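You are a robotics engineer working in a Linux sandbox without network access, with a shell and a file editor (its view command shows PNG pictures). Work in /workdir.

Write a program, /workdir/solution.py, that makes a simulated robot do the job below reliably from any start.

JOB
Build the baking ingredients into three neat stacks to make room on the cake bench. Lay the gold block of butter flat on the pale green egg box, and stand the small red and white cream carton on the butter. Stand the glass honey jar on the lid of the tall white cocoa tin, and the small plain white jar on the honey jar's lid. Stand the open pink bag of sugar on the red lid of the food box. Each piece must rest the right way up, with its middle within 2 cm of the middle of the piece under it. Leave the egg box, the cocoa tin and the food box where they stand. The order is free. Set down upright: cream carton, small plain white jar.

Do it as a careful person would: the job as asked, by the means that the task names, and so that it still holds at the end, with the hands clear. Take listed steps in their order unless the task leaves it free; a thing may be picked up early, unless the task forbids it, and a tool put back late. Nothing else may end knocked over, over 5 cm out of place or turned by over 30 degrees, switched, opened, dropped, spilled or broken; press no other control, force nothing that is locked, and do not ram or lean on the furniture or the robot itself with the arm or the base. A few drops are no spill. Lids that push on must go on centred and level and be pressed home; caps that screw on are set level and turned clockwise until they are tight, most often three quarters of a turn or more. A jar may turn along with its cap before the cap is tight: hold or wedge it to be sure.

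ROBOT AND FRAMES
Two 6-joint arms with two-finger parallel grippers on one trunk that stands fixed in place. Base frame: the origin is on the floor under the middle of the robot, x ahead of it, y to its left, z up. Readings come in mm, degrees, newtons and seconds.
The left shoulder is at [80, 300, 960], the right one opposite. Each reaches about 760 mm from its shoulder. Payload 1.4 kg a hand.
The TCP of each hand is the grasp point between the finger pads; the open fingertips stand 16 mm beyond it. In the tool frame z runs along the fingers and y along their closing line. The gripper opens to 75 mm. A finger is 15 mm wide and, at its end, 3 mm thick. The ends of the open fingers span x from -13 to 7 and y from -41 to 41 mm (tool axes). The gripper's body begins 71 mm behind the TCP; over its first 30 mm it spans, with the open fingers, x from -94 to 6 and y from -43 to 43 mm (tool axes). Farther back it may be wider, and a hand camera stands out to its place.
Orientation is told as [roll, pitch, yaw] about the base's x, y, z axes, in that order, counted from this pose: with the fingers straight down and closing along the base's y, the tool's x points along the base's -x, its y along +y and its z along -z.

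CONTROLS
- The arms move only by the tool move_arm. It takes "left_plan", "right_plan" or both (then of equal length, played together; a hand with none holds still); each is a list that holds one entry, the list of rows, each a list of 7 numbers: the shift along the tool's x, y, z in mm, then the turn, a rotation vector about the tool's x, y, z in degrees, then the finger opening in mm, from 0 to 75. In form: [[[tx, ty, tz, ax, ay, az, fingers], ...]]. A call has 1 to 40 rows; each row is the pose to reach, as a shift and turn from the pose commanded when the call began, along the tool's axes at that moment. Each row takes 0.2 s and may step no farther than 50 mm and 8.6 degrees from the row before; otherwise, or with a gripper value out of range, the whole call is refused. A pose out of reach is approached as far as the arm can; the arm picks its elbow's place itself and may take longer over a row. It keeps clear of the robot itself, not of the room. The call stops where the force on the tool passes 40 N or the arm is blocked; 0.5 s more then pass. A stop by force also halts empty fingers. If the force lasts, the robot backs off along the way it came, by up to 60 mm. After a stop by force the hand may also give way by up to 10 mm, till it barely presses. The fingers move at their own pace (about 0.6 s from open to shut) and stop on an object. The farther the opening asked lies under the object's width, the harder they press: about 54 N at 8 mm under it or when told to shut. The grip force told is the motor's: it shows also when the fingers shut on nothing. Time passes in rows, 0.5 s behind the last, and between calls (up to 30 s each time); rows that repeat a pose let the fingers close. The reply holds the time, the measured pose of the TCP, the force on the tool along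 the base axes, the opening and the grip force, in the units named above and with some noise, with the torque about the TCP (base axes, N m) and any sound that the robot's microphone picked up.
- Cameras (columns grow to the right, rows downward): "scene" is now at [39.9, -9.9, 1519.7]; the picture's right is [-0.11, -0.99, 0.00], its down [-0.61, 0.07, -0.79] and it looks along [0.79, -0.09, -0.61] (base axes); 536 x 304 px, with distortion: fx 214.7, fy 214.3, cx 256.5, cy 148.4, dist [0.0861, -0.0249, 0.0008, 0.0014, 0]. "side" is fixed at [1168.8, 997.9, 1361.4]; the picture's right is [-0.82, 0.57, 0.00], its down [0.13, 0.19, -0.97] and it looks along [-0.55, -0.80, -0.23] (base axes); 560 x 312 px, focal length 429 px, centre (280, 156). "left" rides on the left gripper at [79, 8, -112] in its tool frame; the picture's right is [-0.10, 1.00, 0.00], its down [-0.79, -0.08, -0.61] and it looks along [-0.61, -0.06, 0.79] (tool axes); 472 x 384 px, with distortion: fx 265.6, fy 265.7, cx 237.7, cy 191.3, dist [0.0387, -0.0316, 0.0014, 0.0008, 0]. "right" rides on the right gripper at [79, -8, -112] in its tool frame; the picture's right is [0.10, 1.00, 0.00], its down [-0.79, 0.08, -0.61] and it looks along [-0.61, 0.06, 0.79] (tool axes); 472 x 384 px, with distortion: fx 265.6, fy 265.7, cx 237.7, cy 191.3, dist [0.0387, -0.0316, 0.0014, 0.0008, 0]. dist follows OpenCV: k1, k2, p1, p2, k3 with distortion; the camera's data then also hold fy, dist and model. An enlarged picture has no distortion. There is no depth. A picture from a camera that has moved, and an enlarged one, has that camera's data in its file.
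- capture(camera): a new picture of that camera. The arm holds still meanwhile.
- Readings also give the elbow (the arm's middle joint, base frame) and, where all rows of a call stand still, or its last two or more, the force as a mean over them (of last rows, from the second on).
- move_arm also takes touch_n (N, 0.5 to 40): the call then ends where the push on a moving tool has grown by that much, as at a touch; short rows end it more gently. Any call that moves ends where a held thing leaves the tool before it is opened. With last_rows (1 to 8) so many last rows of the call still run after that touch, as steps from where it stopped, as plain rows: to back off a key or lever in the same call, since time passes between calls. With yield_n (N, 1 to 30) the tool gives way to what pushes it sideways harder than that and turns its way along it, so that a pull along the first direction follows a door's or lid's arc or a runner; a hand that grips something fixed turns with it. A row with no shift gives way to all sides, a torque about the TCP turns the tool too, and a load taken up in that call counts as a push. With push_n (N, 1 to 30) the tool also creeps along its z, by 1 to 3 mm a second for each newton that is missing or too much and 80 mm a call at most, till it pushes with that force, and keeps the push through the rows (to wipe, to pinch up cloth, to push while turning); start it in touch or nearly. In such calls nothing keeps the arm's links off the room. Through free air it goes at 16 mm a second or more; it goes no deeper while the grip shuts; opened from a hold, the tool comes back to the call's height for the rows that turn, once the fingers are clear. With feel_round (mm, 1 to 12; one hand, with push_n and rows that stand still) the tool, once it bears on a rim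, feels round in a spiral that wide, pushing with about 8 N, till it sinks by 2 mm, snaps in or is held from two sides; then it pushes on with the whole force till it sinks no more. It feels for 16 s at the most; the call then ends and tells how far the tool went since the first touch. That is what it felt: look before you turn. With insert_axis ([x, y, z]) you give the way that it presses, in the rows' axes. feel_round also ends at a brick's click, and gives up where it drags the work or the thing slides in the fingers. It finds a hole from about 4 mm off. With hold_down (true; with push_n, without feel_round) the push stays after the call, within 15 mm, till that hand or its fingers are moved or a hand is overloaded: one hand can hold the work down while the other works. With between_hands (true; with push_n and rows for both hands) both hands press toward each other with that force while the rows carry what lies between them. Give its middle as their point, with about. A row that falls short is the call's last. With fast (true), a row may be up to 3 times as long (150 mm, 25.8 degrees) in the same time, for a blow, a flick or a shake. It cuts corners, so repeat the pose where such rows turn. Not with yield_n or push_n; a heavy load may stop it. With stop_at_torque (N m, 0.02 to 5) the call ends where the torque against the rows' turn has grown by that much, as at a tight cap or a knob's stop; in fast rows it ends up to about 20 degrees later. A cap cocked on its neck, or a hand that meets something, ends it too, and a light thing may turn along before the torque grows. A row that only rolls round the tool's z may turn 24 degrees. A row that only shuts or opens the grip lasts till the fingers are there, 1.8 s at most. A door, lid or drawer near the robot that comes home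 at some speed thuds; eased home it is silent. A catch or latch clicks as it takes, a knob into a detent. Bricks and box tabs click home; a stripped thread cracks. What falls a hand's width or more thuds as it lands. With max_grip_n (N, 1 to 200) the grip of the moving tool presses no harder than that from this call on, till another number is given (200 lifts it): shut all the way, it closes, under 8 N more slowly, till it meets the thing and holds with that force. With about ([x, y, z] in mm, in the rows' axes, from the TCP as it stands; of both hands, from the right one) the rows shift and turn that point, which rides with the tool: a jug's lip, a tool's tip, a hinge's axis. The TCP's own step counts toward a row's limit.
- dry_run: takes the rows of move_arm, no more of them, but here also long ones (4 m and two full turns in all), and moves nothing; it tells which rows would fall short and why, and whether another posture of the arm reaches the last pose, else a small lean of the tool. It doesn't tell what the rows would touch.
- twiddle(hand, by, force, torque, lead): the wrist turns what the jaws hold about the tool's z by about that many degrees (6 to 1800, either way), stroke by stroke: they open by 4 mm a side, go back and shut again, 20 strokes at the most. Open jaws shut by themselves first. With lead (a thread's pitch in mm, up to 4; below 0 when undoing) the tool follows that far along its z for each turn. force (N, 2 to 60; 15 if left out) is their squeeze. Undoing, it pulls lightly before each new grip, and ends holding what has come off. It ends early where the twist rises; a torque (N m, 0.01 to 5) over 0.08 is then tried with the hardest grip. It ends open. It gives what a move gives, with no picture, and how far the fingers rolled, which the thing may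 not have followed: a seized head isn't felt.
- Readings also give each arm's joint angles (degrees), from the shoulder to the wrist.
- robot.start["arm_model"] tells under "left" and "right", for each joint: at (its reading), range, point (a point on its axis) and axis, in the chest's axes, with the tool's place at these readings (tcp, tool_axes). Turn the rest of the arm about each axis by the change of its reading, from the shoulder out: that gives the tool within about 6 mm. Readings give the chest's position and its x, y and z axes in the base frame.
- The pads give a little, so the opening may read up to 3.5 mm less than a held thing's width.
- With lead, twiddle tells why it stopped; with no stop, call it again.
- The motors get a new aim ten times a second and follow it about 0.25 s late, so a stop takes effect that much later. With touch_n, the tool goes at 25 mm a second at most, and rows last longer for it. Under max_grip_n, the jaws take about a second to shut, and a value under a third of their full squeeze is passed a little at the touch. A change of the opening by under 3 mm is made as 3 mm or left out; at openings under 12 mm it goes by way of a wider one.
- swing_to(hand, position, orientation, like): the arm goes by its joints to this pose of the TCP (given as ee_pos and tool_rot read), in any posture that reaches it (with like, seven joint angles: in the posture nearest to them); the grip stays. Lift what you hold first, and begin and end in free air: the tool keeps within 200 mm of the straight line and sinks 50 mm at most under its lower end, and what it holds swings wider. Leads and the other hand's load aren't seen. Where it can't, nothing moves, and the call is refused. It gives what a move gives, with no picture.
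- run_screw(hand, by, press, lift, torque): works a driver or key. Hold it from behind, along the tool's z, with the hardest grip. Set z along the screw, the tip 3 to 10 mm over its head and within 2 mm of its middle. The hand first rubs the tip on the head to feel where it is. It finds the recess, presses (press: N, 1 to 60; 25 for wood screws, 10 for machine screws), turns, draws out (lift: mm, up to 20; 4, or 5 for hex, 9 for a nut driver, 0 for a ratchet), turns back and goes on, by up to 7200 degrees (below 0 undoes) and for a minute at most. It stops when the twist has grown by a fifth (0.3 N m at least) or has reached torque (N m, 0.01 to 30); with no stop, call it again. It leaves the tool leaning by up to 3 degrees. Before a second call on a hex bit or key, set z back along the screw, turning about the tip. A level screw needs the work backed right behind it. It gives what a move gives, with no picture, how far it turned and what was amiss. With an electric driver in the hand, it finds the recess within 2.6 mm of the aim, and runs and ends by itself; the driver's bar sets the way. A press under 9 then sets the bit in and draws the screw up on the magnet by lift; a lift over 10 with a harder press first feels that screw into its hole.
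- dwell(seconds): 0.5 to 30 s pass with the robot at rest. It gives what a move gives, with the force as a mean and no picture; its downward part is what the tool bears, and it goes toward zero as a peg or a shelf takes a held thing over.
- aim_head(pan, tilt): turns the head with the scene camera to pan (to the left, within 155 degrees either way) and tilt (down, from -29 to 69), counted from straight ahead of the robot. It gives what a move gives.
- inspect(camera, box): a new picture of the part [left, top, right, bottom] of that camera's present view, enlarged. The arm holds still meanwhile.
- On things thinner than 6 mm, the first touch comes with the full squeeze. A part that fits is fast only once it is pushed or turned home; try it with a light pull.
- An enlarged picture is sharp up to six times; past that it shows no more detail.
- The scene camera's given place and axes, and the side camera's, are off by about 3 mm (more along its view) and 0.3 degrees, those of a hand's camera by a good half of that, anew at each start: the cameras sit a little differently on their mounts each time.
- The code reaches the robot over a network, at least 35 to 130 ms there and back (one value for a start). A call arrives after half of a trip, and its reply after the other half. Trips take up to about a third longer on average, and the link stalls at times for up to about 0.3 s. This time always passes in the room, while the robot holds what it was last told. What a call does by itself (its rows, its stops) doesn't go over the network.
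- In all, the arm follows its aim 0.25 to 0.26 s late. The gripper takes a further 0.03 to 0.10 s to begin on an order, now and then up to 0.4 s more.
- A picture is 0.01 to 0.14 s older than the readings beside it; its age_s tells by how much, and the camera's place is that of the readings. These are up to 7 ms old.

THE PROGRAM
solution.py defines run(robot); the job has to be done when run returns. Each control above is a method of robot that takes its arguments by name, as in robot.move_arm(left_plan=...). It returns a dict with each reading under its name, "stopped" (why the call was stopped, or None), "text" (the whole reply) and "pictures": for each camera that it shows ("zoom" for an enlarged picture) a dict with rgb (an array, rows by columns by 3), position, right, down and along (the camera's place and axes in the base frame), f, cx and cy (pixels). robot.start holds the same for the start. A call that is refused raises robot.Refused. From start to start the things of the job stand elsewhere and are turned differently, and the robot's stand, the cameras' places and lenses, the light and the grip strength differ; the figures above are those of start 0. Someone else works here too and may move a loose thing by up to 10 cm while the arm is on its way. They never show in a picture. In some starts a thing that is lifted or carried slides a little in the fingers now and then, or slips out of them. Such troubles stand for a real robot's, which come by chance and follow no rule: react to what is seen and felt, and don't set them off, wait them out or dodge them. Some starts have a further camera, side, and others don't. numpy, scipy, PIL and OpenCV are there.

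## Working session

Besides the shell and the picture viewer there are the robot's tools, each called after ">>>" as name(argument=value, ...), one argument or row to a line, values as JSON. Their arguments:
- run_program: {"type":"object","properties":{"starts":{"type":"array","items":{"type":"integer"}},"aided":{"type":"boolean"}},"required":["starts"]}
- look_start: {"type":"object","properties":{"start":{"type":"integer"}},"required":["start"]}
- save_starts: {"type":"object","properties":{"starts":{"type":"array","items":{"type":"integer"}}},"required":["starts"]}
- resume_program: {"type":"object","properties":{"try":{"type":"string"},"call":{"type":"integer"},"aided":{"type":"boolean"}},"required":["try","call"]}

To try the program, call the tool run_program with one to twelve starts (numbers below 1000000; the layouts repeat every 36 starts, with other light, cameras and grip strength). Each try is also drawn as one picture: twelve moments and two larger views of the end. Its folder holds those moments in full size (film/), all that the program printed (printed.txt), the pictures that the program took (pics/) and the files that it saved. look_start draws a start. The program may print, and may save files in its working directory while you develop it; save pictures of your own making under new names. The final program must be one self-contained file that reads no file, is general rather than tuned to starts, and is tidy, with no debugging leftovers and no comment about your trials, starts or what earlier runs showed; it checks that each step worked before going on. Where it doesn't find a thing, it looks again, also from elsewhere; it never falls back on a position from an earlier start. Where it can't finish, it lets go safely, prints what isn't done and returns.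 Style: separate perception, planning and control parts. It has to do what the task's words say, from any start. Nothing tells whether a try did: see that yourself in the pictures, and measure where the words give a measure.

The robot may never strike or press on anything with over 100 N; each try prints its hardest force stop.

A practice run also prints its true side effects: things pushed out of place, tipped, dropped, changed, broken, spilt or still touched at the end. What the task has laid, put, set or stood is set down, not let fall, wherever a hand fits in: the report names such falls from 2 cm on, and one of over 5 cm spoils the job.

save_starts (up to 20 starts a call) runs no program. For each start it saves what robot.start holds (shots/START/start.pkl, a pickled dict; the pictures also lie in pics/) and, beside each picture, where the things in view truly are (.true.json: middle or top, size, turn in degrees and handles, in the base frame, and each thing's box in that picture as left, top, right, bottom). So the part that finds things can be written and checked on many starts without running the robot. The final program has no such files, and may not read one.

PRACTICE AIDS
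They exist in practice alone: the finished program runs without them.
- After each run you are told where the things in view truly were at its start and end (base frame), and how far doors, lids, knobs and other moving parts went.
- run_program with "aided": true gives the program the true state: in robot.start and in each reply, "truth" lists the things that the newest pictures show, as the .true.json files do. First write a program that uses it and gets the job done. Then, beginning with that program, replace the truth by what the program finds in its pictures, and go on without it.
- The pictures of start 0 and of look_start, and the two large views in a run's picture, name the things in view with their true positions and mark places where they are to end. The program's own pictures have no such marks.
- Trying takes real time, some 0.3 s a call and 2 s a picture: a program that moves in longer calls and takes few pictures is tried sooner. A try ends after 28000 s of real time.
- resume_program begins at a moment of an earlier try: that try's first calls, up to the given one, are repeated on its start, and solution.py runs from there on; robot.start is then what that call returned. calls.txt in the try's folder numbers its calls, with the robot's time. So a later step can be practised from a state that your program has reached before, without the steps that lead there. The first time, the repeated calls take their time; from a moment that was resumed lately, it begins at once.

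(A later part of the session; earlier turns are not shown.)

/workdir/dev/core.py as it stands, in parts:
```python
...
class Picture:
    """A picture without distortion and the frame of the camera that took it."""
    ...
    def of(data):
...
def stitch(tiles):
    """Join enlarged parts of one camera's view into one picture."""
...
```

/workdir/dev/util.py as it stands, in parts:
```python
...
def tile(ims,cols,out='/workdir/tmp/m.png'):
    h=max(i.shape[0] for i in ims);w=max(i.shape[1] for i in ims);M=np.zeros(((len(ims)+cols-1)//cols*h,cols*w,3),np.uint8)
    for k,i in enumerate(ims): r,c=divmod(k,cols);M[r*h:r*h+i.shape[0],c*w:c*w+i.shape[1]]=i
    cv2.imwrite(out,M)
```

```bash
cd /workdir; cat src/30_pictures.py src/40_colour.py src/42_outline.py
```

```text
# ======================================================================================
# Perception: pictures
# ======================================================================================

@dataclass
class Picture:
    """A picture without distortion and the frame of the camera that took it."""

    rgb: np.ndarray
    pose: np.ndarray
    focal: float
    centre: np.ndarray
    valid: np.ndarray

    @staticmethod
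    def of(data):
        rgb = np.ascontiguousarray(data["rgb"])
        valid = np.full(rgb.shape[:2], 255, np.uint8)
        focal, centre = data["f"], np.array([data["cx"], data["cy"]]) - 0.5
        if "dist" in data:
            lens = np.array([[focal, 0, centre[0]], [0, data["fy"], centre[1]], [0, 0, 1]])
            ideal = np.array([[focal, 0, centre[0]], [0, focal, centre[1]], [0, 0, 1]])
            rgb, valid = (cv2.undistort(image, lens, np.array(data["dist"]), None, ideal) for image in (rgb, valid))
        axes = Rotation.from_matrix(np.array([data["right"], data["down"], data["along"]]).T).as_matrix()
        return Picture(rgb, frame(data["position"], axes), focal, centre, valid == 255)

    @property
    def eye(self):
        return self.pose[:3, 3]

    def project(self, points):
        """Pixels of points; those behind the camera land far outside."""
        local = (points - self.eye) @ self.pose[:3, :3]
        pixels = self.focal * local[..., :2] / np.maximum(local[..., 2:], 1.0) + self.centre
        return np.where(local[..., 2:] > 1.0, np.clip(pixels, -1e4, 1e4), -1e4)

    def rays(self, pixels):
        """Lines of sight in the camera's own axes."""
        return np.concatenate([(pixels - self.centre) / self.focal, np.ones(pixels.shape[:-1] + (1,))], -1)

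    def sees(self, pixels):
        return sample(self.valid.astype(np.float32), pixels) > 0.99


def sample(image, pixels):
    """The image at these pixels, zero outside it."""
    flat = pixels.reshape(-1, 2).astype(np.float32)
    padded = np.pad(flat, ((0, 1024 - len(flat) % 1024), (0, 0))).reshape(-1, 1024, 2)
    values = cv2.remap(image, padded, None, cv2.INTER_LINEAR)
    return values.reshape((-1,) + image.shape[2:])[:len(flat)].reshape(pixels.shape[:-1] + image.shape[2:])


def blur(image, sigma):
    return cv2.GaussianBlur(image, (0, 0), sigma)


def on_plane(pose, rays, height=COUNTER_Z):
    """Where a camera's lines of sight meet a level plane."""
    rays = rays @ pose[:3, :3].T
    return pose[:3, 3] + rays * (height - pose[2, 3]) / np.minimum(rays[..., 2:], -1e-3)


def grid(xs, ys, z):
    x, y = np.meshgrid(xs, ys, indexing="ij")
    return np.stack([x, y, np.full(x.shape, z)], -1)


def stitch(tiles):
    """Join enlarged parts of one camera's view into one picture."""
    focal = np.median([tile.focal for tile in tiles])
    corners = np.array([tile.rays(np.array([[0, 0], tile.valid.shape[::-1]]))[:, :2] for tile in tiles]) * focal
    low, high = corners[:, 0].min(0), corners[:, 1].max(0)
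    size = tuple(int(n) for n in np.ceil(high - low))
    total = np.zeros(size[::-1] + (4,), np.float32)
    for tile in tiles:
        scale = focal / tile.focal
        shift = -low - scale * tile.centre
        rows, columns = (np.minimum(np.arange(n), np.arange(n)[::-1]) for n in tile.valid.shape)
        weight = np.outer(rows, columns).astype(np.float32)[..., None]
        layer = np.concatenate([tile.rgb * weight, weight], -1)
        total += cv2.warpAffine(layer, np.array([[scale, 0, shift[0]], [0, scale, shift[1]]]), size)
    rgb = np.clip(total[..., :3] / np.maximum(total[..., 3:], 1e-3) + 0.5, 0, 255).astype(np.uint8)
    return Picture(rgb, tiles[0].pose, focal, -low, total[..., 3] > 50)


# ======================================================================================
# Perception: colours
# ======================================================================================

COLOURS = ("red", "gold", "pink", "green", "white", "amber", "print", "label")


def ramp(values, zero, one):
    return np.clip((values - zero) / (one - zero), 0, 1)


class View:
    """A picture, and how well each of its pixels suits each of the COLOURS."""

    def __init__(self, picture):
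        self.picture = picture
        rgb = picture.rgb.astype(np.float32)
        self.tint = blur(cv2.cvtColor(rgb / 255, cv2.COLOR_RGB2Lab), 0.7) * np.float32([1, 1.5, 1.5])
        r, g, b = cv2.split(np.log(blur(rgb, 0.8) + 12))
        warm, cool = r - g, b - g
        lit = ramp(np.maximum(r, g), np.log(55), np.log(95))
        red = ramp(warm, 0.35, 0.55) * ramp(cool, -0.55, -0.35)
        gold = ramp(-cool - 1.8 * warm, 0.08, 0.25)
        orange = ramp(warm, 0.25, 0.4) * ramp(cool, -0.35, -0.55)
        pink = ramp(warm, 0.1, 0.2) * ramp(cool, -0.02, 0.06) * ramp(warm, 0.8, 0.6)
        green = ramp(warm, 0.01, -0.04) * ramp(cool, 0.04, -0.01) * ramp(cool, -0.35, -0.25) * lit
        white = ramp(np.abs(warm), 0.13, 0.05) * ramp(np.abs(cool), 0.16, 0.06) * ramp(g, np.log(90), np.log(150))
        amber = ramp(warm, 0.25, 0.42) * ramp(cool, -0.55, -0.35)
        self.colours = np.stack([red, gold, pink, green, white, amber, np.maximum(white, red),
                                 np.maximum(white * (1 - green), orange)], -1).astype(np.float32)


# ======================================================================================
# Perception: fitting a thing's outline to pictures
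# ======================================================================================

class Surface:
    """A kind's surface as bands of small faces."""

    def __init__(self, kind):
        rings = [np.pad(outline_points(*ring[1:4]), ((0, 0), (0, 1)), constant_values=ring[0]) for ring in kind.rings]
        self.corners = np.array([rings[0] * Z] + rings + [rings[-1] * Z])
        self.along = np.roll(self.corners, -1, axis=1) - self.corners
        self.middles = self.corners + self.along / 2
        self.centres = (self.middles[:-1] + self.middles[1:]) / 2
        self.areas = np.cross(self.along[:-1] + self.along[1:], np.diff(self.middles, axis=0)) / 2
        self.colours = [None] + [ring[4] for ring in kind.rings]
        self.label = kind.label

    def edges(self, eye):
        """Pieces of the edges that face an eye: middle, span, a point inside, the colour inside."""
        facing = np.sum(self.areas * (eye - self.centres), axis=-1) > 0
        pieces = []
        for band, colour in enumerate(self.colours):
            if colour is None:
                continue
            for ring, other in ((band, band - 1), (band + 1, band + 1)):
                if other == len(self.colours):
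                    continue
                stands_out = self.colours[other] != colour and colour != "print"
                for j in np.flatnonzero(facing[band] & (stands_out | ~facing[other])):
                    pieces.append((self.middles[ring, j], self.along[ring, j], self.centres[band, j], colour))
            for j in np.flatnonzero(facing[band] != np.roll(facing[band], 1)):
                foot, span = self.corners[band, j], self.corners[band + 1, j] - self.corners[band, j]
                count = int(length(span) / 7)
                for point in foot + span * (np.arange(count)[:, None] + 0.5) / max(count, 1):
                    pieces.append((point, span / count, point * Z, colour))
        if self.label and facing[-1].all():
            rim = np.pad(outline_points(*self.label, 0.1, 10, 2), ((0, 0), (0, 1)), constant_values=self.corners[-1, 0, 2])
            for a, b in zip(rim, np.roll(rim, -1, axis=0)):
                pieces.append(((a + b) / 2, b - a, a * Z, "label"))
        pieces = [piece for piece in pieces if length(piece[1]) > 1]
        middles, spans, insides, colours = zip(*pieces)
        return np.array(middles), np.array(spans), np.array(insides), np.array([COLOURS.index(c) for c in colours])


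SURFACES = {kind: Surface(kind) for kind in KINDS}


def hidden(points, eye, things):
    """Which points lie behind one of the things."""
    steps = np.r_[2:20:2, 20:330:8][:, None, None]
    sight = points + unit(eye - points) * np.minimum(steps, length(eye - points)[:, None])
    result = np.zeros(len(points), bool)
    for thing in things:
        result |= thing.contains(sight, 0.7).any(axis=0)
    return result


def edge_profiles(thing, view, others, reach):
    """The thing's visible edge points, and how well each shift across the edge suits the picture."""
    picture = view.picture
    middles, spans, insides, colours = SURFACES[thing.kind].edges(thing.local(picture.eye))
    points, ends, insides = (carry(thing.pose, p) for p in (middles, middles + spans / 2, insides))
    pixels = picture.project(points)
    half = picture.project(ends) - pixels
    outward = unit(half[:, ::-1] * [1, -1])
    outward *= np.sign(np.sum(outward * (pixels - picture.project(insides)), axis=-1))[:, None]
    scale = picture.focal / length(thing.pose[:3, 3] + Z * thing.kind.height / 2 - picture.eye)
    keep = picture.sees(pixels) & (length(half) < 100) & ~hidden(points, picture.eye, [thing] + others)

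    step = max(0.5, 0.35 * scale)
    shifts = step * np.arange(-int(reach * scale / step) - 8, int(reach * scale / step) + 9)
    lines = (pixels[keep, None, None] + outward[keep, None, None] * shifts[:, None, None]
             + half[keep, None, None] * np.array([-0.6, 0, 0.6])[:, None])
    tint = sample(view.tint, lines).mean(axis=2)
    contrast = length(np.roll(tint, -2, axis=1) - np.roll(tint, 2, axis=1))
    own = np.take_along_axis(sample(view.colours, lines).mean(axis=2), colours[keep, None, None], -1)[..., 0]
    inner, outer = (sum(np.roll(own, way * n, axis=1) for n in (3, 5)) / 2 for way in (1, -1))
    profiles = contrast / (contrast + 25) * (0.25 + 0.25 * inner + np.clip(inner - outer, 0, 1))
    profiles *= picture.sees(lines[:, :, 1])
    profiles[:, :5] = profiles[:, -5:] = 0
    return points[keep], outward[keep] / step, profiles.astype(np.float32), 2 * length(half[keep]) / scale, step / scale


def fit_outline(thing, views, others, motions, spans, pivot=None):
    """Move a thing by up to `spans` of each motion to where its edges suit the views best.

    Gives the moved thing, the mean match of its edges, and their visible length.
    """
    motions, spans = np.array(motions, float), np.array(spans, float)
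    trials = np.array(list(itertools.product(np.linspace(-1, 1, 13), repeat=len(spans))))
    quality = seen = 0.0
    for shrink in (1, 3.5, 12):
        centre = thing.pose[:3, 3] if pivot is None else pivot
        moves = trials * spans / shrink
        reach = 1.6 * spans.max() / shrink + 1
        scores, seen = np.zeros(len(moves)), 0.0
        for view in views:
            points, outward, profiles, weights, resolution = edge_profiles(thing, view, others, reach)
            if len(points) == 0:
                continue
            moved = points + motions[:, None, :3] + np.cross(np.radians(motions[:, None, 3:]), points - centre)
            rates = np.sum((view.picture.project(moved) - view.picture.project(points)) * outward, axis=-1)
            slack = int(spans.max() / shrink / 12 / resolution)
            profiles = cv2.dilate(profiles, np.ones((1, 2 * slack + 1)))
            columns = moves @ rates + profiles.shape[1] // 2
            scores += sample(profiles, np.stack([columns, np.broadcast_to(np.arange(len(points)), columns.shape)], -1)) @ weights
            seen += weights.sum()
        if seen == 0:
            return thing, 0.0, 0.0
        best = np.argmax(scores / seen - 1e-3 * length(trials))
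        thing = Thing(thing.kind, frame(centre) @ nudge(moves[best] @ motions) @ frame(-centre) @ thing.pose)
        quality = scores[best] / seen
    return thing, quality, seen


def fit_standing(thing, views, others, span):
    """Fit place and turn of a thing that stands on its foot."""
    count = 3 if thing.kind.symmetry else 2
    return fit_outline(thing, views, others, np.eye(6)[[0, 1, 5]][:count], [span] * count)
```

```bash
cd /workdir; cat src/50_calib.py; cat dev/util.py dev/build.py; cat solution.py
```

```text
# ======================================================================================
# Perception: where the hands truly are, from the grain of the counter
# ======================================================================================

class Grain:
    """The counter's speckled top as the scene camera sees it, to place the hand cameras by."""

    STEP, PATCH = 1.25, 16
    POINTS = grid(np.arange(330, 1000, STEP), np.arange(-720, 560, STEP), COUNTER_Z)

    def __init__(self, picture):
        self.picture = picture
        self.map, _ = self._from_above(picture)

    def _from_above(self, picture):
        pixels = picture.project(self.POINTS)
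        grey = sample(cv2.cvtColor(picture.rgb, cv2.COLOR_RGB2GRAY).astype(np.float32), pixels)
        seen = picture.sees(pixels).astype(np.float32)
        fine, coarse = (blur(grey * seen, sigma) / np.maximum(blur(seen, sigma), 1e-3) for sigma in (1.0, 5.5))
        return np.clip(fine - coarse, -25, 25) * seen, seen > 0

    def match(self, picture, search):
        """Pairs of lines of sight, the scene camera's and this picture's, to the same specks."""
        view, seen = self._from_above(picture)
        half, reach = self.PATCH, int(search / self.STEP)
        usable = cv2.erode(seen.astype(np.uint8), np.ones((2 * half + 1,) * 2), borderValue=0) > 0
        usable &= length(self.POINTS - picture.eye) < 2.8 * (picture.eye[2] - COUNTER_Z)
        here, there = [], []
        for i, j in np.argwhere(usable[::half, ::half]) * half:
            top, left = max(i - half - reach, 0), max(j - half - reach, 0)
            score = cv2.matchTemplate(self.map[top:i + half + reach + 1, left:j + half + reach + 1],
                                      view[i - half:i + half + 1, j - half:j + half + 1], cv2.TM_CCOEFF_NORMED)
            row, column = np.unravel_index(np.argmax(score), score.shape)
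            if score[row, column] > 0.45 and 0 < row < score.shape[0] - 1 and 0 < column < score.shape[1] - 1:
                fraction = [peak_offset(score[row - 1:row + 2, column]), peak_offset(score[row, column - 1:column + 2])]
                here.append(self.POINTS[i, j])
                there.append(self.POINTS[top + row + half, left + column + half] + self.STEP * np.r_[fraction, 0])
        if len(here) < 12:
            return np.zeros((2, 0, 3))
        here, there = np.array(here), np.array(there)
        _, agree = cv2.findHomography(here[:, :2], there[:, :2], cv2.RANSAC, 1.5 + search / 50)
        agree = np.zeros(len(here), bool) if agree is None else agree.ravel() > 0
        return np.array([camera.rays(camera.project(points[agree]))
                         for camera, points in ((self.picture, there), (picture, here))])


def peak_offset(three):
    return 0.5 * (three[0] - three[2]) / min(three[0] - 2 * three[1] + three[2], -1e-6)


@dataclass
class Sighting:
    """A hand camera's picture of the counter, placed as the motors read it."""

    side: str
    joints: np.ndarray
    picture: Picture
    pairs: np.ndarray = None


class Calibration:
    """Fits the errors of both arms and of the scene camera so that all cameras agree on the counter."""

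    SCENE_SPREAD = np.array([3.0, 3.0, 7.0, 0.3, 0.3, 0.3])
    ENOUGH_PAIRS = 20

    def __init__(self, kinematics, scene_picture):
        self.kinematics = kinematics
        self.grain = Grain(scene_picture)
        self.sightings = []
        self.errors = np.zeros(6 + 2 * len(ArmModel.SPREAD))

    @property
    def scene_seat(self):
        return nudge(self.errors[:6])

    def arm_model(self, side, errors=None):
        errors = self.errors if errors is None else errors
        return ArmModel(self.kinematics[side], np.split(errors[6:], 2)[list(SIDES).index(side)])

    def good_sightings(self, side):
        return sum(s.side == side and s.pairs.shape[1] >= self.ENOUGH_PAIRS for s in self.sightings)

    def add(self, sighting):
        searches = (25, 6) if self.good_sightings(sighting.side) else (65, 15, 6)
        self.sightings.append(sighting)
        for search in searches:
            self._match(sighting, search)
            self._fit()

    def polish(self):
        for sighting in self.sightings:
            self._match(sighting, 8)
        self._fit()

    def _camera(self, sighting, errors):
        model = self.arm_model(sighting.side, errors)
        return model.correction(sighting.joints) @ sighting.picture.pose @ model.camera_seat

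    def _match(self, sighting, search):
        sighting.pairs = self.grain.match(replace(sighting.picture, pose=self._camera(sighting, self.errors)), search)

    def _misfits(self, sighting, errors):
        """In pixels of the hand camera."""
        specks = on_plane(self.grain.picture.pose @ nudge(errors[:6]), sighting.pairs[0])
        local = carry(np.linalg.inv(self._camera(sighting, errors)), specks)
        return sighting.picture.focal * (local[:, :2] / local[:, 2:] - sighting.pairs[1, :, :2])

    def _fit(self):
        spread = np.concatenate([self.SCENE_SPREAD, ArmModel.SPREAD, ArmModel.SPREAD])
        used = [s for s in self.sightings if s.pairs.shape[1] >= self.ENOUGH_PAIRS]

        def residuals(errors):
            parts = [errors / spread]
            for sighting in used:
                misfits = self._misfits(sighting, errors)
                softened = misfits / (1 + (length(misfits)[:, None] / 3) ** 2) ** 0.25
                parts.append(softened.ravel() * min(1.0, np.sqrt(40 / len(misfits))))
            return np.concatenate(parts)

        self.errors = least_squares(residuals, self.errors, x_scale=spread, max_nfev=12, xtol=1e-3).x
import sys,pickle,time,json,glob,os; sys.path.insert(0,'/workdir/dev')
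import build; build.build()
from core import *
np.set_printoptions(linewidth=200,suppress=True,precision=2)
NAMES={'butter pack':BUTTER,'egg box':EGG_BOX,'light cream carton':CARTON,'honey jar':HONEY_JAR,'small jar':SMALL_JAR,'bag of sugar':SUGAR,'cocoa tin':COCOA_TIN,'food box':FOOD_BOX}
def true_things(truth):
    out={}
    for o in truth:
        if o['name'] in NAMES:
            k=NAMES[o['name']];out[k]=Thing.standing(k,o['centre'][:2],o['yaw'],o['foot_top_z'][0])
        if o['name']=='lid' and o['size'][0]>160 and FOOD_BOX not in out: out[FOOD_BOX]=Thing.standing(FOOD_BOX,o['centre'][:2],o['yaw'])
        if o['name']=='jar lid' and SMALL_JAR not in out: out[SMALL_JAR]=Thing.standing(SMALL_JAR,o['centre'][:2],o['yaw'],o['foot_top_z'][1]-70)
    return out
def shot(n):
    st=pickle.load(open(f'/workdir/shots/{n}/start.pkl','rb'));tr=[]
    for c in('scene','side'):
        f=f'/workdir/shots/{n}/pics/000_{c}.true.json'
        if os.path.exists(f): tr+=json.load(open(f))['things']
    return st,true_things(tr)
def draw(pic,things,scale=1,col=(0,255,0),im=None):
    if im is None: im=cv2.resize(pic.rgb[...,::-1],None,fx=scale,fy=scale,interpolation=cv2.INTER_CUBIC)
    for t in things:
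        m,s,_,_=SURFACES[t.kind].edges(t.local(pic.eye));P=carry(t.pose,m);k=~hidden(P,pic.eye,list(things))
        for a,b in zip(pic.project(carry(t.pose,m-s/3))[k],pic.project(carry(t.pose,m+s/3))[k]):
            if max(abs(a).max(),abs(b).max())<5000: cv2.line(im,tuple(np.round(((a+.5)*scale-.5)*16).astype(int).tolist()),tuple(np.round(((b+.5)*scale-.5)*16).astype(int).tolist()),col,1,cv2.LINE_AA,4)
    return im
def tile(ims,cols,out='/workdir/tmp/m.png'):
    h=max(i.shape[0] for i in ims);w=max(i.shape[1] for i in ims);M=np.zeros(((len(ims)+cols-1)//cols*h,cols*w,3),np.uint8)
    for k,i in enumerate(ims): r,c=divmod(k,cols);M[r*h:r*h+i.shape[0],c*w:c*w+i.shape[1]]=i
    cv2.imwrite(out,M)
import glob
def text(): return ''.join(open(f).read() for f in sorted(glob.glob('/workdir/src/[0-9]*.py')))
def build():
    t=text(); open('/workdir/dev/core.py','w').write(t); return t
if __name__=='__main__': build()
import sys; sys.path.insert(0,'/workdir/dev')
from xlib import *
def run(robot):
    sys.stdout=open('log.txt','w',buffering=1);watchdog(200)
    L,R=Arm(robot,'left'),Arm(robot,'right')
    go2(L,[(L.cp+[-60,0,0],tool_rot(0,0)),(L.cp+[-60,0,100],tool_rot(0,0)),([130,520,1030],tool_rot(60,10))],R,[(R.cp+[-60,0,0],tool_rot(0,0)),(R.cp+[-60,0,100],tool_rot(0,0)),([130,-520,1030],tool_rot(-60,10))])
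    out={}
    for o in robot.start['truth']:
        if 'size' in o and 'lid' not in o['name']:
            for c in ('scene','side'):
                out[o['name'],c]=zoom(robot,c,robot.start['pictures'][c],o['centre'],max(o['size'])*.62)
    pickle.dump((robot.start,out),open('data.pkl','wb'))
```

```bash
cd /workdir; cat dev/xlib.py dev/mock.py dev/tcal.py dev/mkviews.py dev/tshape2.py; cat tmp/s0.txt tmp/s1.txt; ls runs/006_start5 runs/006_start5/pics | head -60; cat runs/006_start5/calls.txt | head -30
```

```text
import sys, os, time, pickle
import numpy as np
from kin import *
LOG=[]
def strip(r):
    return {k:v for k,v in r.items() if k not in('text',)}
class Arm:
    def __init__(s,robot,side):
        s.robot=robot;s.side=side
        s.kin=Kin(robot.start['arm_model'][side],np.array(robot.start['chest position']))
        s.read(robot.start); s.cp,s.cR=s.p.copy(),s.R.copy(); s.open=75
    def read(s,r):
        s.p=np.array(r[s.side+'_ee_pos']);s.R=rot_from_reading(r[s.side+'_tool_rot'])
        s.q=np.delete(np.array(r[s.side+'_joint angles']),2);s.f=np.array(r[s.side+'_wrist_force']);s.last=r
    def rows(s,way,step=40,ang=7,hold=2):
        rows=[];p0,R0_=s.cp,s.cR
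        for p,R in way:
            p=np.array(p,float);rv=Rot.from_matrix(R0_.T@R).as_rotvec()
            n=int(max(1,np.ceil(np.linalg.norm(p-p0)/step),np.ceil(np.degrees(np.linalg.norm(rv))/ang)))
            for i in range(1,n+1):
                pi=p0+(p-p0)*i/n;Ri=R0_@Rot.from_rotvec(rv*i/n).as_matrix()
                rows.append([float(x) for x in np.r_[s.cR.T@(pi-s.cp),np.degrees(Rot.from_matrix(s.cR.T@Ri).as_rotvec()),s.open]])
            p0,R0_=p,R
        return rows+[rows[-1]]*hold,p0,R0_
    def go(s,*way,step=40,ang=7,hold=2,**kw):
        rows,p,R=s.rows(way,step,ang,hold)
        r=s.robot.move_arm(**{s.side+'_plan':[rows]},**kw);s.cp,s.cR=p,R;s.read(r)
        for k in r:
            if 'reach' in k or 'short' in k: print('   ',k,r[k])
        if r['stopped']: print('   stopped',r['stopped'])
        return r
    def show(s,tag=''):
        print(tag,s.side,'cmd',np.round(s.cp,1),'err',np.round(s.p-s.cp,1),'rot',np.round(np.degrees(Rot.from_matrix(s.R@s.cR.T).as_rotvec()),1),'q',s.q,'f',s.f,'open',s.last[s.side+'_opening'],s.last[s.side+'_grasp_force'])
def go2(a,wa,b,wb,**kw):
    ra,pa,Ra=a.rows(wa);rb,pb,Rb=b.rows(wb);n=max(len(ra),len(rb))
    ra+= [ra[-1]]*(n-len(ra));rb+=[rb[-1]]*(n-len(rb))
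    r=a.robot.move_arm(**{a.side+'_plan':[ra],b.side+'_plan':[rb]},**kw)
    a.cp,a.cR,b.cp,b.cR=pa,Ra,pb,Rb;a.read(r);b.read(r)
    for k in r:
        if 'reach' in k or 'short' in k: print('   ',k,r[k])
    if r['stopped']: print('   stopped',r['stopped'])
    return r
def project(pic,P):
    P=np.atleast_2d(P)-pic['position'];z=P@pic['along'];x=P@pic['right']/z;y=P@pic['down']/z
    if 'dist' in pic:
        k1,k2,p1,p2,k3=pic['dist'];r2=x*x+y*y;g=1+k1*r2+k2*r2*r2+k3*r2**3
        x,y=x*g+2*p1*x*y+p2*(r2+2*x*x),y*g+p1*(r2+2*y*y)+2*p2*x*y
    return np.c_[pic['f']*x+pic['cx'],pic.get('fy',pic['f'])*y+pic['cy']]
def zoom(robot,cam,pic,P,half):
    P=np.array(P,float)
    uv=project(pic,P+half*np.array([[1,0,0],[-1,0,0],[0,1,0],[0,-1,0],[0,0,1],[0,0,-1]]))
    h,w=pic['rgb'].shape[:2]
    b=[max(0,uv[:,0].min()),max(0,uv[:,1].min()),min(w,uv[:,0].max()),min(h,uv[:,1].max())]
    if b[2]-b[0]<8 or b[3]-b[1]<8: return None
    return robot.inspect(camera=cam,box=[int(round(x)) for x in b])['pictures']['zoom']
def watchdog(seconds):
    import threading, faulthandler
    def bark():
        faulthandler.dump_traceback(open('watchdog.txt','w')); sys.stdout.flush(); os._exit(3)
    t=threading.Timer(seconds,bark);t.daemon=True;t.start()
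import sys,os; sys.path.insert(0,'/workdir/dev'); sys.path.insert(0,'/workdir')
from xlib import *
class Mock:
    class Refused(Exception): pass
    def __init__(s,n):
        s.start=pickle.load(open(f'/workdir/shots/{n}/start.pkl','rb'));s.r=dict(s.start);s.t=0;s.n=0
        s.k={a:Kin(s.start['arm_model'][a],np.array(s.start['chest position'])) for a in('left','right')}
        s.c={a:(np.array(s.r[a+'_ee_pos']),rot_from_reading(s.r[a+'_tool_rot'])) for a in s.k}
        s.q={a:s.k[a].at for a in s.k}
    def move_arm(s,**kw):
        s.n+=1
        for a in s.k:
            if a+'_plan' in kw:
                rows=kw[a+'_plan'][0];assert len(rows)<=40,len(rows);p0,R0_=s.c[a];s.t+=.2*len(rows)
                for row in rows:
                    p=p0+R0_@row[:3];R=R0_@Rot.from_rotvec(np.radians(row[3:6])).as_matrix()
                    s.q[a],e=s.k[a].ik(p,R,s.q[a])
                    if e>2: print('mock short',a,p.round(),e,file=sys.stderr)
                s.c[a]=(p,R);s.r[a+'_ee_pos']=list(p);s.r[a+'_tool_rot']=list(reading_from_rot(R));s.r[a+'_joint angles']=list(np.insert(s.q[a],2,0))
        return dict(s.r)
    def capture(s,camera): s.n+=1; return {'pictures':{camera:s.start['pictures'][camera]}}
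    def inspect(s,camera,box): s.n+=1; return {'pictures':{'zoom':s.start['pictures'][camera]}}
    def dwell(s,seconds): return dict(s.r)
if __name__=='__main__':
    import solution; os.chdir('/workdir/tmp'); m=Mock(int(sys.argv[1])); t=time.time(); solution.run(m); print('mock done',m.n,m.t,time.time()-t,file=sys.stderr)
import sys,pickle,time; sys.path.insert(0,'/workdir/dev')
import build; build.build()
from core import *
np.set_printoptions(linewidth=200,suppress=True,precision=2)
for run in sys.argv[1:]:
    d=pickle.load(open(f'/workdir/runs/{run}/data.pkl','rb'));st=d['start']
    chest=frame(st['chest position'],np.array(st['chest axes']).T)
    K={s:Kinematics(st['arm_model'][s],chest) for s in SIDES}
    t=time.time();pano=stitch([Picture.of(p) for p in d['tiles']]);print(pano.rgb.shape);cal=Calibration(K,pano)
    for h in d['hand'][:24]:
        cal.add(Sighting(h['side'],h['q'],Picture.of(h['pic'])));s=cal.sightings[-1]
        print(h['side'][0],s.pairs.shape[1],'%.2f'%(cal._misfits(s,cal.errors).std() if s.pairs.shape[1] else 0),end=' | ')
    cal.polish();print('\n',cal.errors[:6],'\n',cal.errors[6:22],'\n',cal.errors[22:],time.time()-t)
from util import *
out=[]
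for run,n in (('006_start5',5),('006_start8',8)):
    d=pickle.load(open(f'/workdir/runs/{run}/data.pkl','rb'));st=d['start'];d2=pickle.load(open(f'/workdir/runs/{run.replace("006","004")}/data.pkl','rb'))
    chest=frame(st['chest position'],np.array(st['chest axes']).T)
    K={s:Kinematics(st['arm_model'][s],chest) for s in SIDES}
    pano=stitch([Picture.of(p) for p in d['tiles']]);cal=Calibration(K,pano)
    for h in d['hand'][:14]: cal.add(Sighting(h['side'],h['q'],Picture.of(h['pic'])))
    cal.polish()
    pics=[replace(pano,pose=pano.pose@cal.scene_seat)]
    for h in d['hand'][:24]+d2['hand'][:24]:
        s=Sighting(h['side'],h['q'],Picture.of(h['pic']));pics.append(replace(s.picture,pose=cal._camera(s,cal.errors)))
    out.append((n,[(p.rgb,p.pose,p.focal,p.centre,p.valid) for p in pics]))
pickle.dump(out,open('/workdir/tmp/views.pkl','wb'))
from util import *
import core
D=pickle.load(open('/workdir/tmp/views.pkl','rb'))
sets=[]
for n,ps in D:
    st,T=shot(n);pics=[Picture(*p) for p in ps];V=[View(pics[0])]
    for p in pics[1:]:
        v=View(p);p.valid[135:]=False;V.append(v)
    sets.append([T,V])
st,out=pickle.load(open('/workdir/runs/007_start21/data.pkl','rb'));T21=true_things(st['truth'])
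def sees(v,t):
    px=v.picture.project(t.pose[:3,3]+Z*t.kind.height*np.array([[.2],[.8]]));return v.picture.sees(px).all()
def total(kind,base,report=False):
    core.SURFACES[kind]=Surface(kind);s=0
    for T,V,t0 in cases[base]:
        t=Thing(kind,t0[0]);oth=[v for v in T.values() if v.kind!=base];q=w=0
        for v in V:
            _,_,pr,we,_=edge_profiles(t,v,oth,0);m=3 if v is V[0] else 1
            q+=m*pr[:,pr.shape[1]//2]@we;w+=m*we.sum()
        s+=q/w
    return s/len(cases[base])
cases={}
for k in KINDS:
    cases[k]=[]
    for T,V in sets:
        vs=[v for v in V if sees(v,T[k])];vs=vs[:1]+vs[1::max(1,len(vs)//6)][:6];cases[k].append((T,vs,[T[k].pose]))
    for c in('scene','side'):
        n=[a for a,b in NAMES.items() if b is k][0];cases[k].append((T21,[View(Picture.of(out[n,c]))],[T21[k].pose]))
def refit(kind,base,span,show=False):
    core.SURFACES[kind]=Surface(kind)
    for T,V,t0 in cases[base]:
        t,q,_=fit_outline(Thing(kind,t0[0]),V,[v for v in T.values() if v.kind!=base],np.eye(6)[:2],[span]*2);t0[0]=t.pose
        if show: print('   ',t.xy-T[base].xy,'%.2f'%q,end='')
B={
BUTTER:(lambda a,b,h:dict(rings=((0,a,b,2,'gold'),(h,a,b,2,'gold'))),[48,29,39]),
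CARTON:(lambda a,b,h,r,t:dict(rings=((0,a,b,2,'print'),(h,a,b,2,'red'),(h+.1,r,r,r,'gold'),(t,r,r,r,'gold'))),[27,27,123,12.5,136]),
EGG_BOX:(lambda a,b,a1,b1,a2,b2,h,fa,fb:dict(label=(a,b),rings=((0,62,38,18,None),(h-2.1,72,47,10,None),(h-2,fa,fb,1,'green'),(h,fa,fb,1,'green'),(h+.1,a1,b1,12,'green'),(64,a2,b2,14,'green'),(70,a2-7,b2-7,10,'green'))),[57,37,75,50,70,45,37,78,53]),
COCOA_TIN:(lambda r,h,l,t:dict(rings=round_rings((0,r,'white'),(h,r,'gold'),(h+.1,l,'gold'),(t,l,'gold'))),[39,111,41,129]),
HONEY_JAR:(lambda r,a,b,h,l,t:dict(rings=round_rings((0,r-2,'amber'),(5,r,'print'),(a,r,'amber'),(b,r,'amber'),(h,27,'gold'),(h+.1,l,'gold'),(t,l,'gold'))),[34,52,70,85,29,99]),
SMALL_JAR:(lambda r,h,l,t:dict(rings=round_rings((0,r,'white'),(h,r,'white'),(h+.1,l,'white'),(t,l,'white'))),[26,57,28,70]),
FOOD_BOX:(lambda a,b,r,h,t:dict(rings=((0,74,38,15,None),(h,78,42,18,'red'),(h+.1,a,b,r,'red'),(t-4,a,b,r,'red'),(t,a-4,b-4,r-4,'red'))),[84,48,24,52,68]),
SUGAR:(lambda a,b,r,a0,b0,a1,b1,t:dict(rings=((0,a0,b0,r,'pink'),(15,a,b,r,'pink'),(90,a,b,r,'pink'),(t,a1,b1,14,'white'))),[45,32,12,42,28,44,29,134]),
}
res={}
for base in [k for i,k in enumerate(B) if i%2==int(sys.argv[1])]:
    f,x=B[base];x=np.array(x,float);mk=lambda x:replace(base,**f(*x))
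    refit(mk(x),base,9)
    for steps in ((-3,-2,-1,0,1,2,3),(-1,-.5,0,.5,1),(-1,-.5,0,.5,1)):
        for i in range(len(x)):
            sc=[total(mk(x+np.eye(len(x))[i]*s),base) for s in steps];x[i]+=steps[int(np.argmax(sc))]
        refit(mk(x),base,3)
    refit(mk(x),base,3,True);print('\n',base.name,x)
    [-10.57  -0.14] 0.62    [-5.86  2.86] 0.50    [-2.29 -3.  ] 0.90    [ 1.27 -1.84] 0.76
 butter [49.5 30.  38. ]
    [-10.88  -0.89] 0.26    [-5.36  1.5 ] 0.34    [-2.93 -4.79] 0.59    [ 0.43 -0.21] 0.57
 egg box [58.  35.  76.  52.5 71.5 47.5 35.  78.  52.5]
    [-5.5 -7. ] 0.23    [-5.14  1.43] 0.22    [-1.57 -2.  ] 0.44    [ 3.86 -4.71] 0.57
 honey jar [34.  52.5 65.5 82.  29.  95.5]
    [-12.32  -3.64] 0.66    [-6.   1.5] 0.67    [-1.68 -1.32] 0.84    [ 3.14 -2.86] 0.83
 food box [84.  48.5 28.  49.  68. ]
    [-9.86  0.  ] 0.44    [-4.5  1.5] 0.38    [-3.04 -4.89] 0.68    [-0.29 -1.21] 0.71
 cream carton [ 27.   26.5 122.5  12.5 135.5]
    [-11.57  -1.5 ] 0.41    [-7.  2.] 0.40    [-1.64 -1.36] 0.71    [ 1.93 -2.43] 0.50
 cocoa tin [ 38.5 111.5  41.  126.5]
    [-11.64  -1.  ] 0.18    [-7.5   2.57] 0.17    [-1.5 -2. ] 0.34    [ 2.21 -2.86] 0.25
 small jar [25. 57. 29. 70.]
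    [-11.21  -3.79] 0.24    [-6.71  3.29] 0.22    [-1.96 -2.25] 0.45    [ 1.21 -2.62] 0.40
 bag of sugar [ 44.5  32.   12.   43.5  30.   43.5  29.  136. ]
runs/006_start5:
cal.pkl
calls.txt
data.pkl
film
film.png
log.txt
pics
printed.txt
solution.py
x_left.pkl
x_right.pkl

runs/006_start5/pics:
000_left.json
000_left.png
000_right.json
000_right.png
000_scene.json
000_scene.png
000_side.json
000_side.png
002_zoom.json
002_zoom.png
003_zoom.json
003_zoom.png
004_zoom.json
004_zoom.png
005_zoom.json
005_zoom.png
006_zoom.json
006_zoom.png
007_zoom.json
007_zoom.png
008_zoom.json
008_zoom.png
009_zoom.json
009_zoom.png
010_zoom.json
010_zoom.png
011_zoom.json
011_zoom.png
012_zoom.json
012_zoom.png
013_zoom.json
013_zoom.png
014_zoom.json
014_zoom.png
015_zoom.json
015_zoom.png
016_zoom.json
016_zoom.png
017_zoom.json
017_zoom.png
018_zoom.json
018_zoom.png
022_left.json
022_left.png
023_right.json
023_right.png
1 2.8 s move_arm
2 2.8 s inspect
3 2.9 s inspect
4 3.0 s inspect
5 3.0 s inspect
6 3.1 s inspect
7 3.1 s inspect
8 3.2 s inspect
9 3.3 s inspect
10 3.3 s inspect
11 3.4 s inspect
12 3.5 s inspect
13 3.5 s inspect
14 3.6 s inspect
15 3.6 s inspect
16 3.7 s inspect
17 3.8 s inspect
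18 3.8 s inspect
19 8.3 s move_arm
20 10.5 s move_arm
21 10.5 s capture
22 10.6 s capture
23 15.3 s move_arm
24 17.7 s move_arm
25 17.8 s capture
26 17.8 s capture
27 21.5 s move_arm
28 23.3 s move_arm
29 23.3 s capture
30 23.4 s capture
```

View /workdir/start0/pics/000_scene.png

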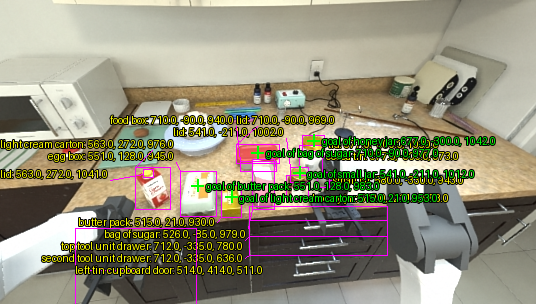

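```bash
cd /workdir; cat runs/006_start5/solution.py; python3 - <<'E'
import sys; sys.path.insert(0,'dev')
from util import *
ims=[]
for run in ('006_start5','006_start8'):
    d=pickle.load(open(f'/workdir/runs/{run}/data.pkl','rb'))
    pano=stitch([Picture.of(p) for p in d['tiles']]);print(pano.rgb.shape,len(d['tiles']),pano.focal)
    ims.append(cv2.resize(pano.rgb[...,::-1],None,fx=.6,fy=.6,interpolation=cv2.INTER_AREA))
tile(ims,2)
print(d['start']['arm_model']['left']['range'],d['start']['arm_model']['right']['range'])
print({k:v for k,v in d['start']['pictures']['scene'].items() if k!='rgb'})
E
```

```text
import sys; sys.path.insert(0,'/workdir/dev')
from xlib import *
def run(robot):
    sys.stdout=open('log.txt','w',buffering=1);watchdog(700)
    L,R=Arm(robot,'left'),Arm(robot,'right')
    go2(L,[(L.cp+[-30,0,100],tool_rot(0,0)),([250,420,1080],tool_rot(20,30))],R,[(R.cp+[-30,0,100],tool_rot(0,0)),([250,-380,1080],tool_rot(-20,30))])
    data={'start':robot.start,'tiles':[],'hand':[],'shape':[],'touch':[]}
    sc=robot.start['pictures']['scene']
    for x in (520,700,880):
        for y in (-660,-440,-220,0,220,400):
            z=zoom(robot,'scene',sc,[x,y,910],110)
            if z: data['tiles'].append(z)
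    rng=np.random.default_rng(2)
    gx,gy=np.meshgrid(np.arange(440,950,25),np.arange(-750,400,25));G=np.c_[gx.ravel(),gy.ravel(),np.full(gx.size,910)]
    G=G[(G[:,1]<-390)|((G[:,0]<520)&(G[:,1]>0))|((G[:,0]>750)&(G[:,1]<0))]
    cam={}
    for a in (L,R):
        pic=robot.start['pictures'][a.side];R0_=rot_from_reading(robot.start[a.side+'_tool_rot'])
        cam[a.side]=(R0_.T@(pic['position']-robot.start[a.side+'_ee_pos']),R0_.T@np.array([pic['right'],pic['down'],pic['along']]).T)
    def rnd(a,sg,lean):
        best=None
        n=0
        for attempt in range(120):
            if n>=5: break
            p=np.array([rng.uniform(300,700),sg*rng.uniform(130,560),min(1130,1040+2*lean)+rng.uniform(0,90)])
            Rr=tool_rot(-sg*rng.uniform(-25,40),lean+rng.uniform(-8,8))@Rot.from_euler('z',rng.uniform(-1,1)*min(115,lean*1.6),degrees=True).as_matrix()
            q,e=a.kin.ik(p+[0,0,10],Rr,a.q)
            if not(e<0.2 and q[2]>22 and q[3]<83 and abs(q[5])<113 and 25<q[4]<155): continue
            c=p+Rr@cam[a.side][0];U=(G-c)@(Rr@cam[a.side][1])
            if c[2]<1110: continue
            s=((U[:,2]>0)&(np.abs(U[:,0])<.85*U[:,2])&(U[:,1]<-.12*U[:,2])&(U[:,1]>-.7*U[:,2])&(np.linalg.norm(U,axis=1)<2.6*(c[2]-910))).sum()
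            n+=1
            if best is None or s>best[0]: best=(s,p,Rr)
        return best[1:] if best else (a.cp,a.cR)
    def legs(a,t):
        return [t]
    for i,lean in enumerate([20,25,30,35,45,55,60,65,70,75,80,85,88,88,70,50,30,20]):
        tl,tr=rnd(L,1,lean),rnd(R,-1,lean)
        def mid(a,t):
            h=np.degrees(np.arctan2(t[0][1]-np.sign(t[0][1])*300,t[0][0]-60))
            return ((a.cp+t[0])/2*[1,1,0]+[0,0,1160],tool_rot(h,max(50,lean)))
        go2(L,[mid(L,tl)],R,[mid(R,tr)])
        go2(L,[tl],R,[tr]);L.show(i);R.show(i)
        for a in (L,R):
            pic=robot.capture(camera=a.side)['pictures'][a.side]
            data['hand'].append(dict(side=a.side,q=a.q,p=a.p,R=a.R,cp=a.cp,cR=a.cR,f=a.f,pic=pic))
    side=robot.start['pictures']['side']
    go2(L,[([450,300,1200],tool_rot(0,60))],R,[([420,-500,1150],tool_rot(-25,60))])
    for (p,Rr) in [([520,130,1250],tool_rot(-37,88)),([500,560,1250],tool_rot(34,90))]:
        L.go((p,Rr));L.show('shape')
        for c,pc in (('side',side),('scene',sc)):
            z=zoom(robot,c,pc,L.p+L.R@[0,0,-110],135)
            data['shape'].append(dict(q=L.q,p=L.p,R=L.R,pic=z))
    for lean in (60,75,88):
        R.go(([640,-540,1060],tool_rot(-22,lean)));R.show('pre')
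        for i in range(40):
            r=R.go((R.cp-[0,0,4 if R.cp[2]<1030 else 15],R.cR),hold=2);R.show('probe')
            data['touch'].append(dict(lean=lean,q=R.q,p=R.p,R=R.R,cp=R.cp,cR=R.cR,f=R.f))
            if R.p[2]-R.cp[2]>14 or R.cp[2]<925 or r['stopped']: break
        zoom(robot,'side',side,R.p+R.R@[0,0,-90],135)
        R.go((R.cp*[1,1,0]+[0,0,1060],R.cR))
    pickle.dump(data,open('data.pkl','wb'));sys.stdout.flush()
(1625, 2120, 3) 17 2065.0
(1024, 2144, 3) 18 1724.8
[[-148.0, 173.0], [-88.0, 118.0], [0.0, 0.0], [2.0, 175.0], [-88.0, 88.0], [2.0, 178.0], [-118.0, 118.0]] [[-148.0, 173.0], [-88.0, 118.0], [0.0, 0.0], [2.0, 175.0], [-88.0, 88.0], [2.0, 178.0], [-118.0, 118.0]]
{'position': array([ 195.4,  -14. , 1918.4]), 'right': array([ 0.14, -0.99,  0.  ]), 'down': array([-0.93, -0.13, -0.33]), 'along': array([ 0.33,  0.04, -0.94]), 'f': 367.6, 'cx': 256.5, 'cy': 148.4, 'fy': 367.1, 'dist': array([ 0.09, -0.02,  0.  ,  0.  ,  0.  ]), 'model': 'radial', 'age_s': 0.1}
```

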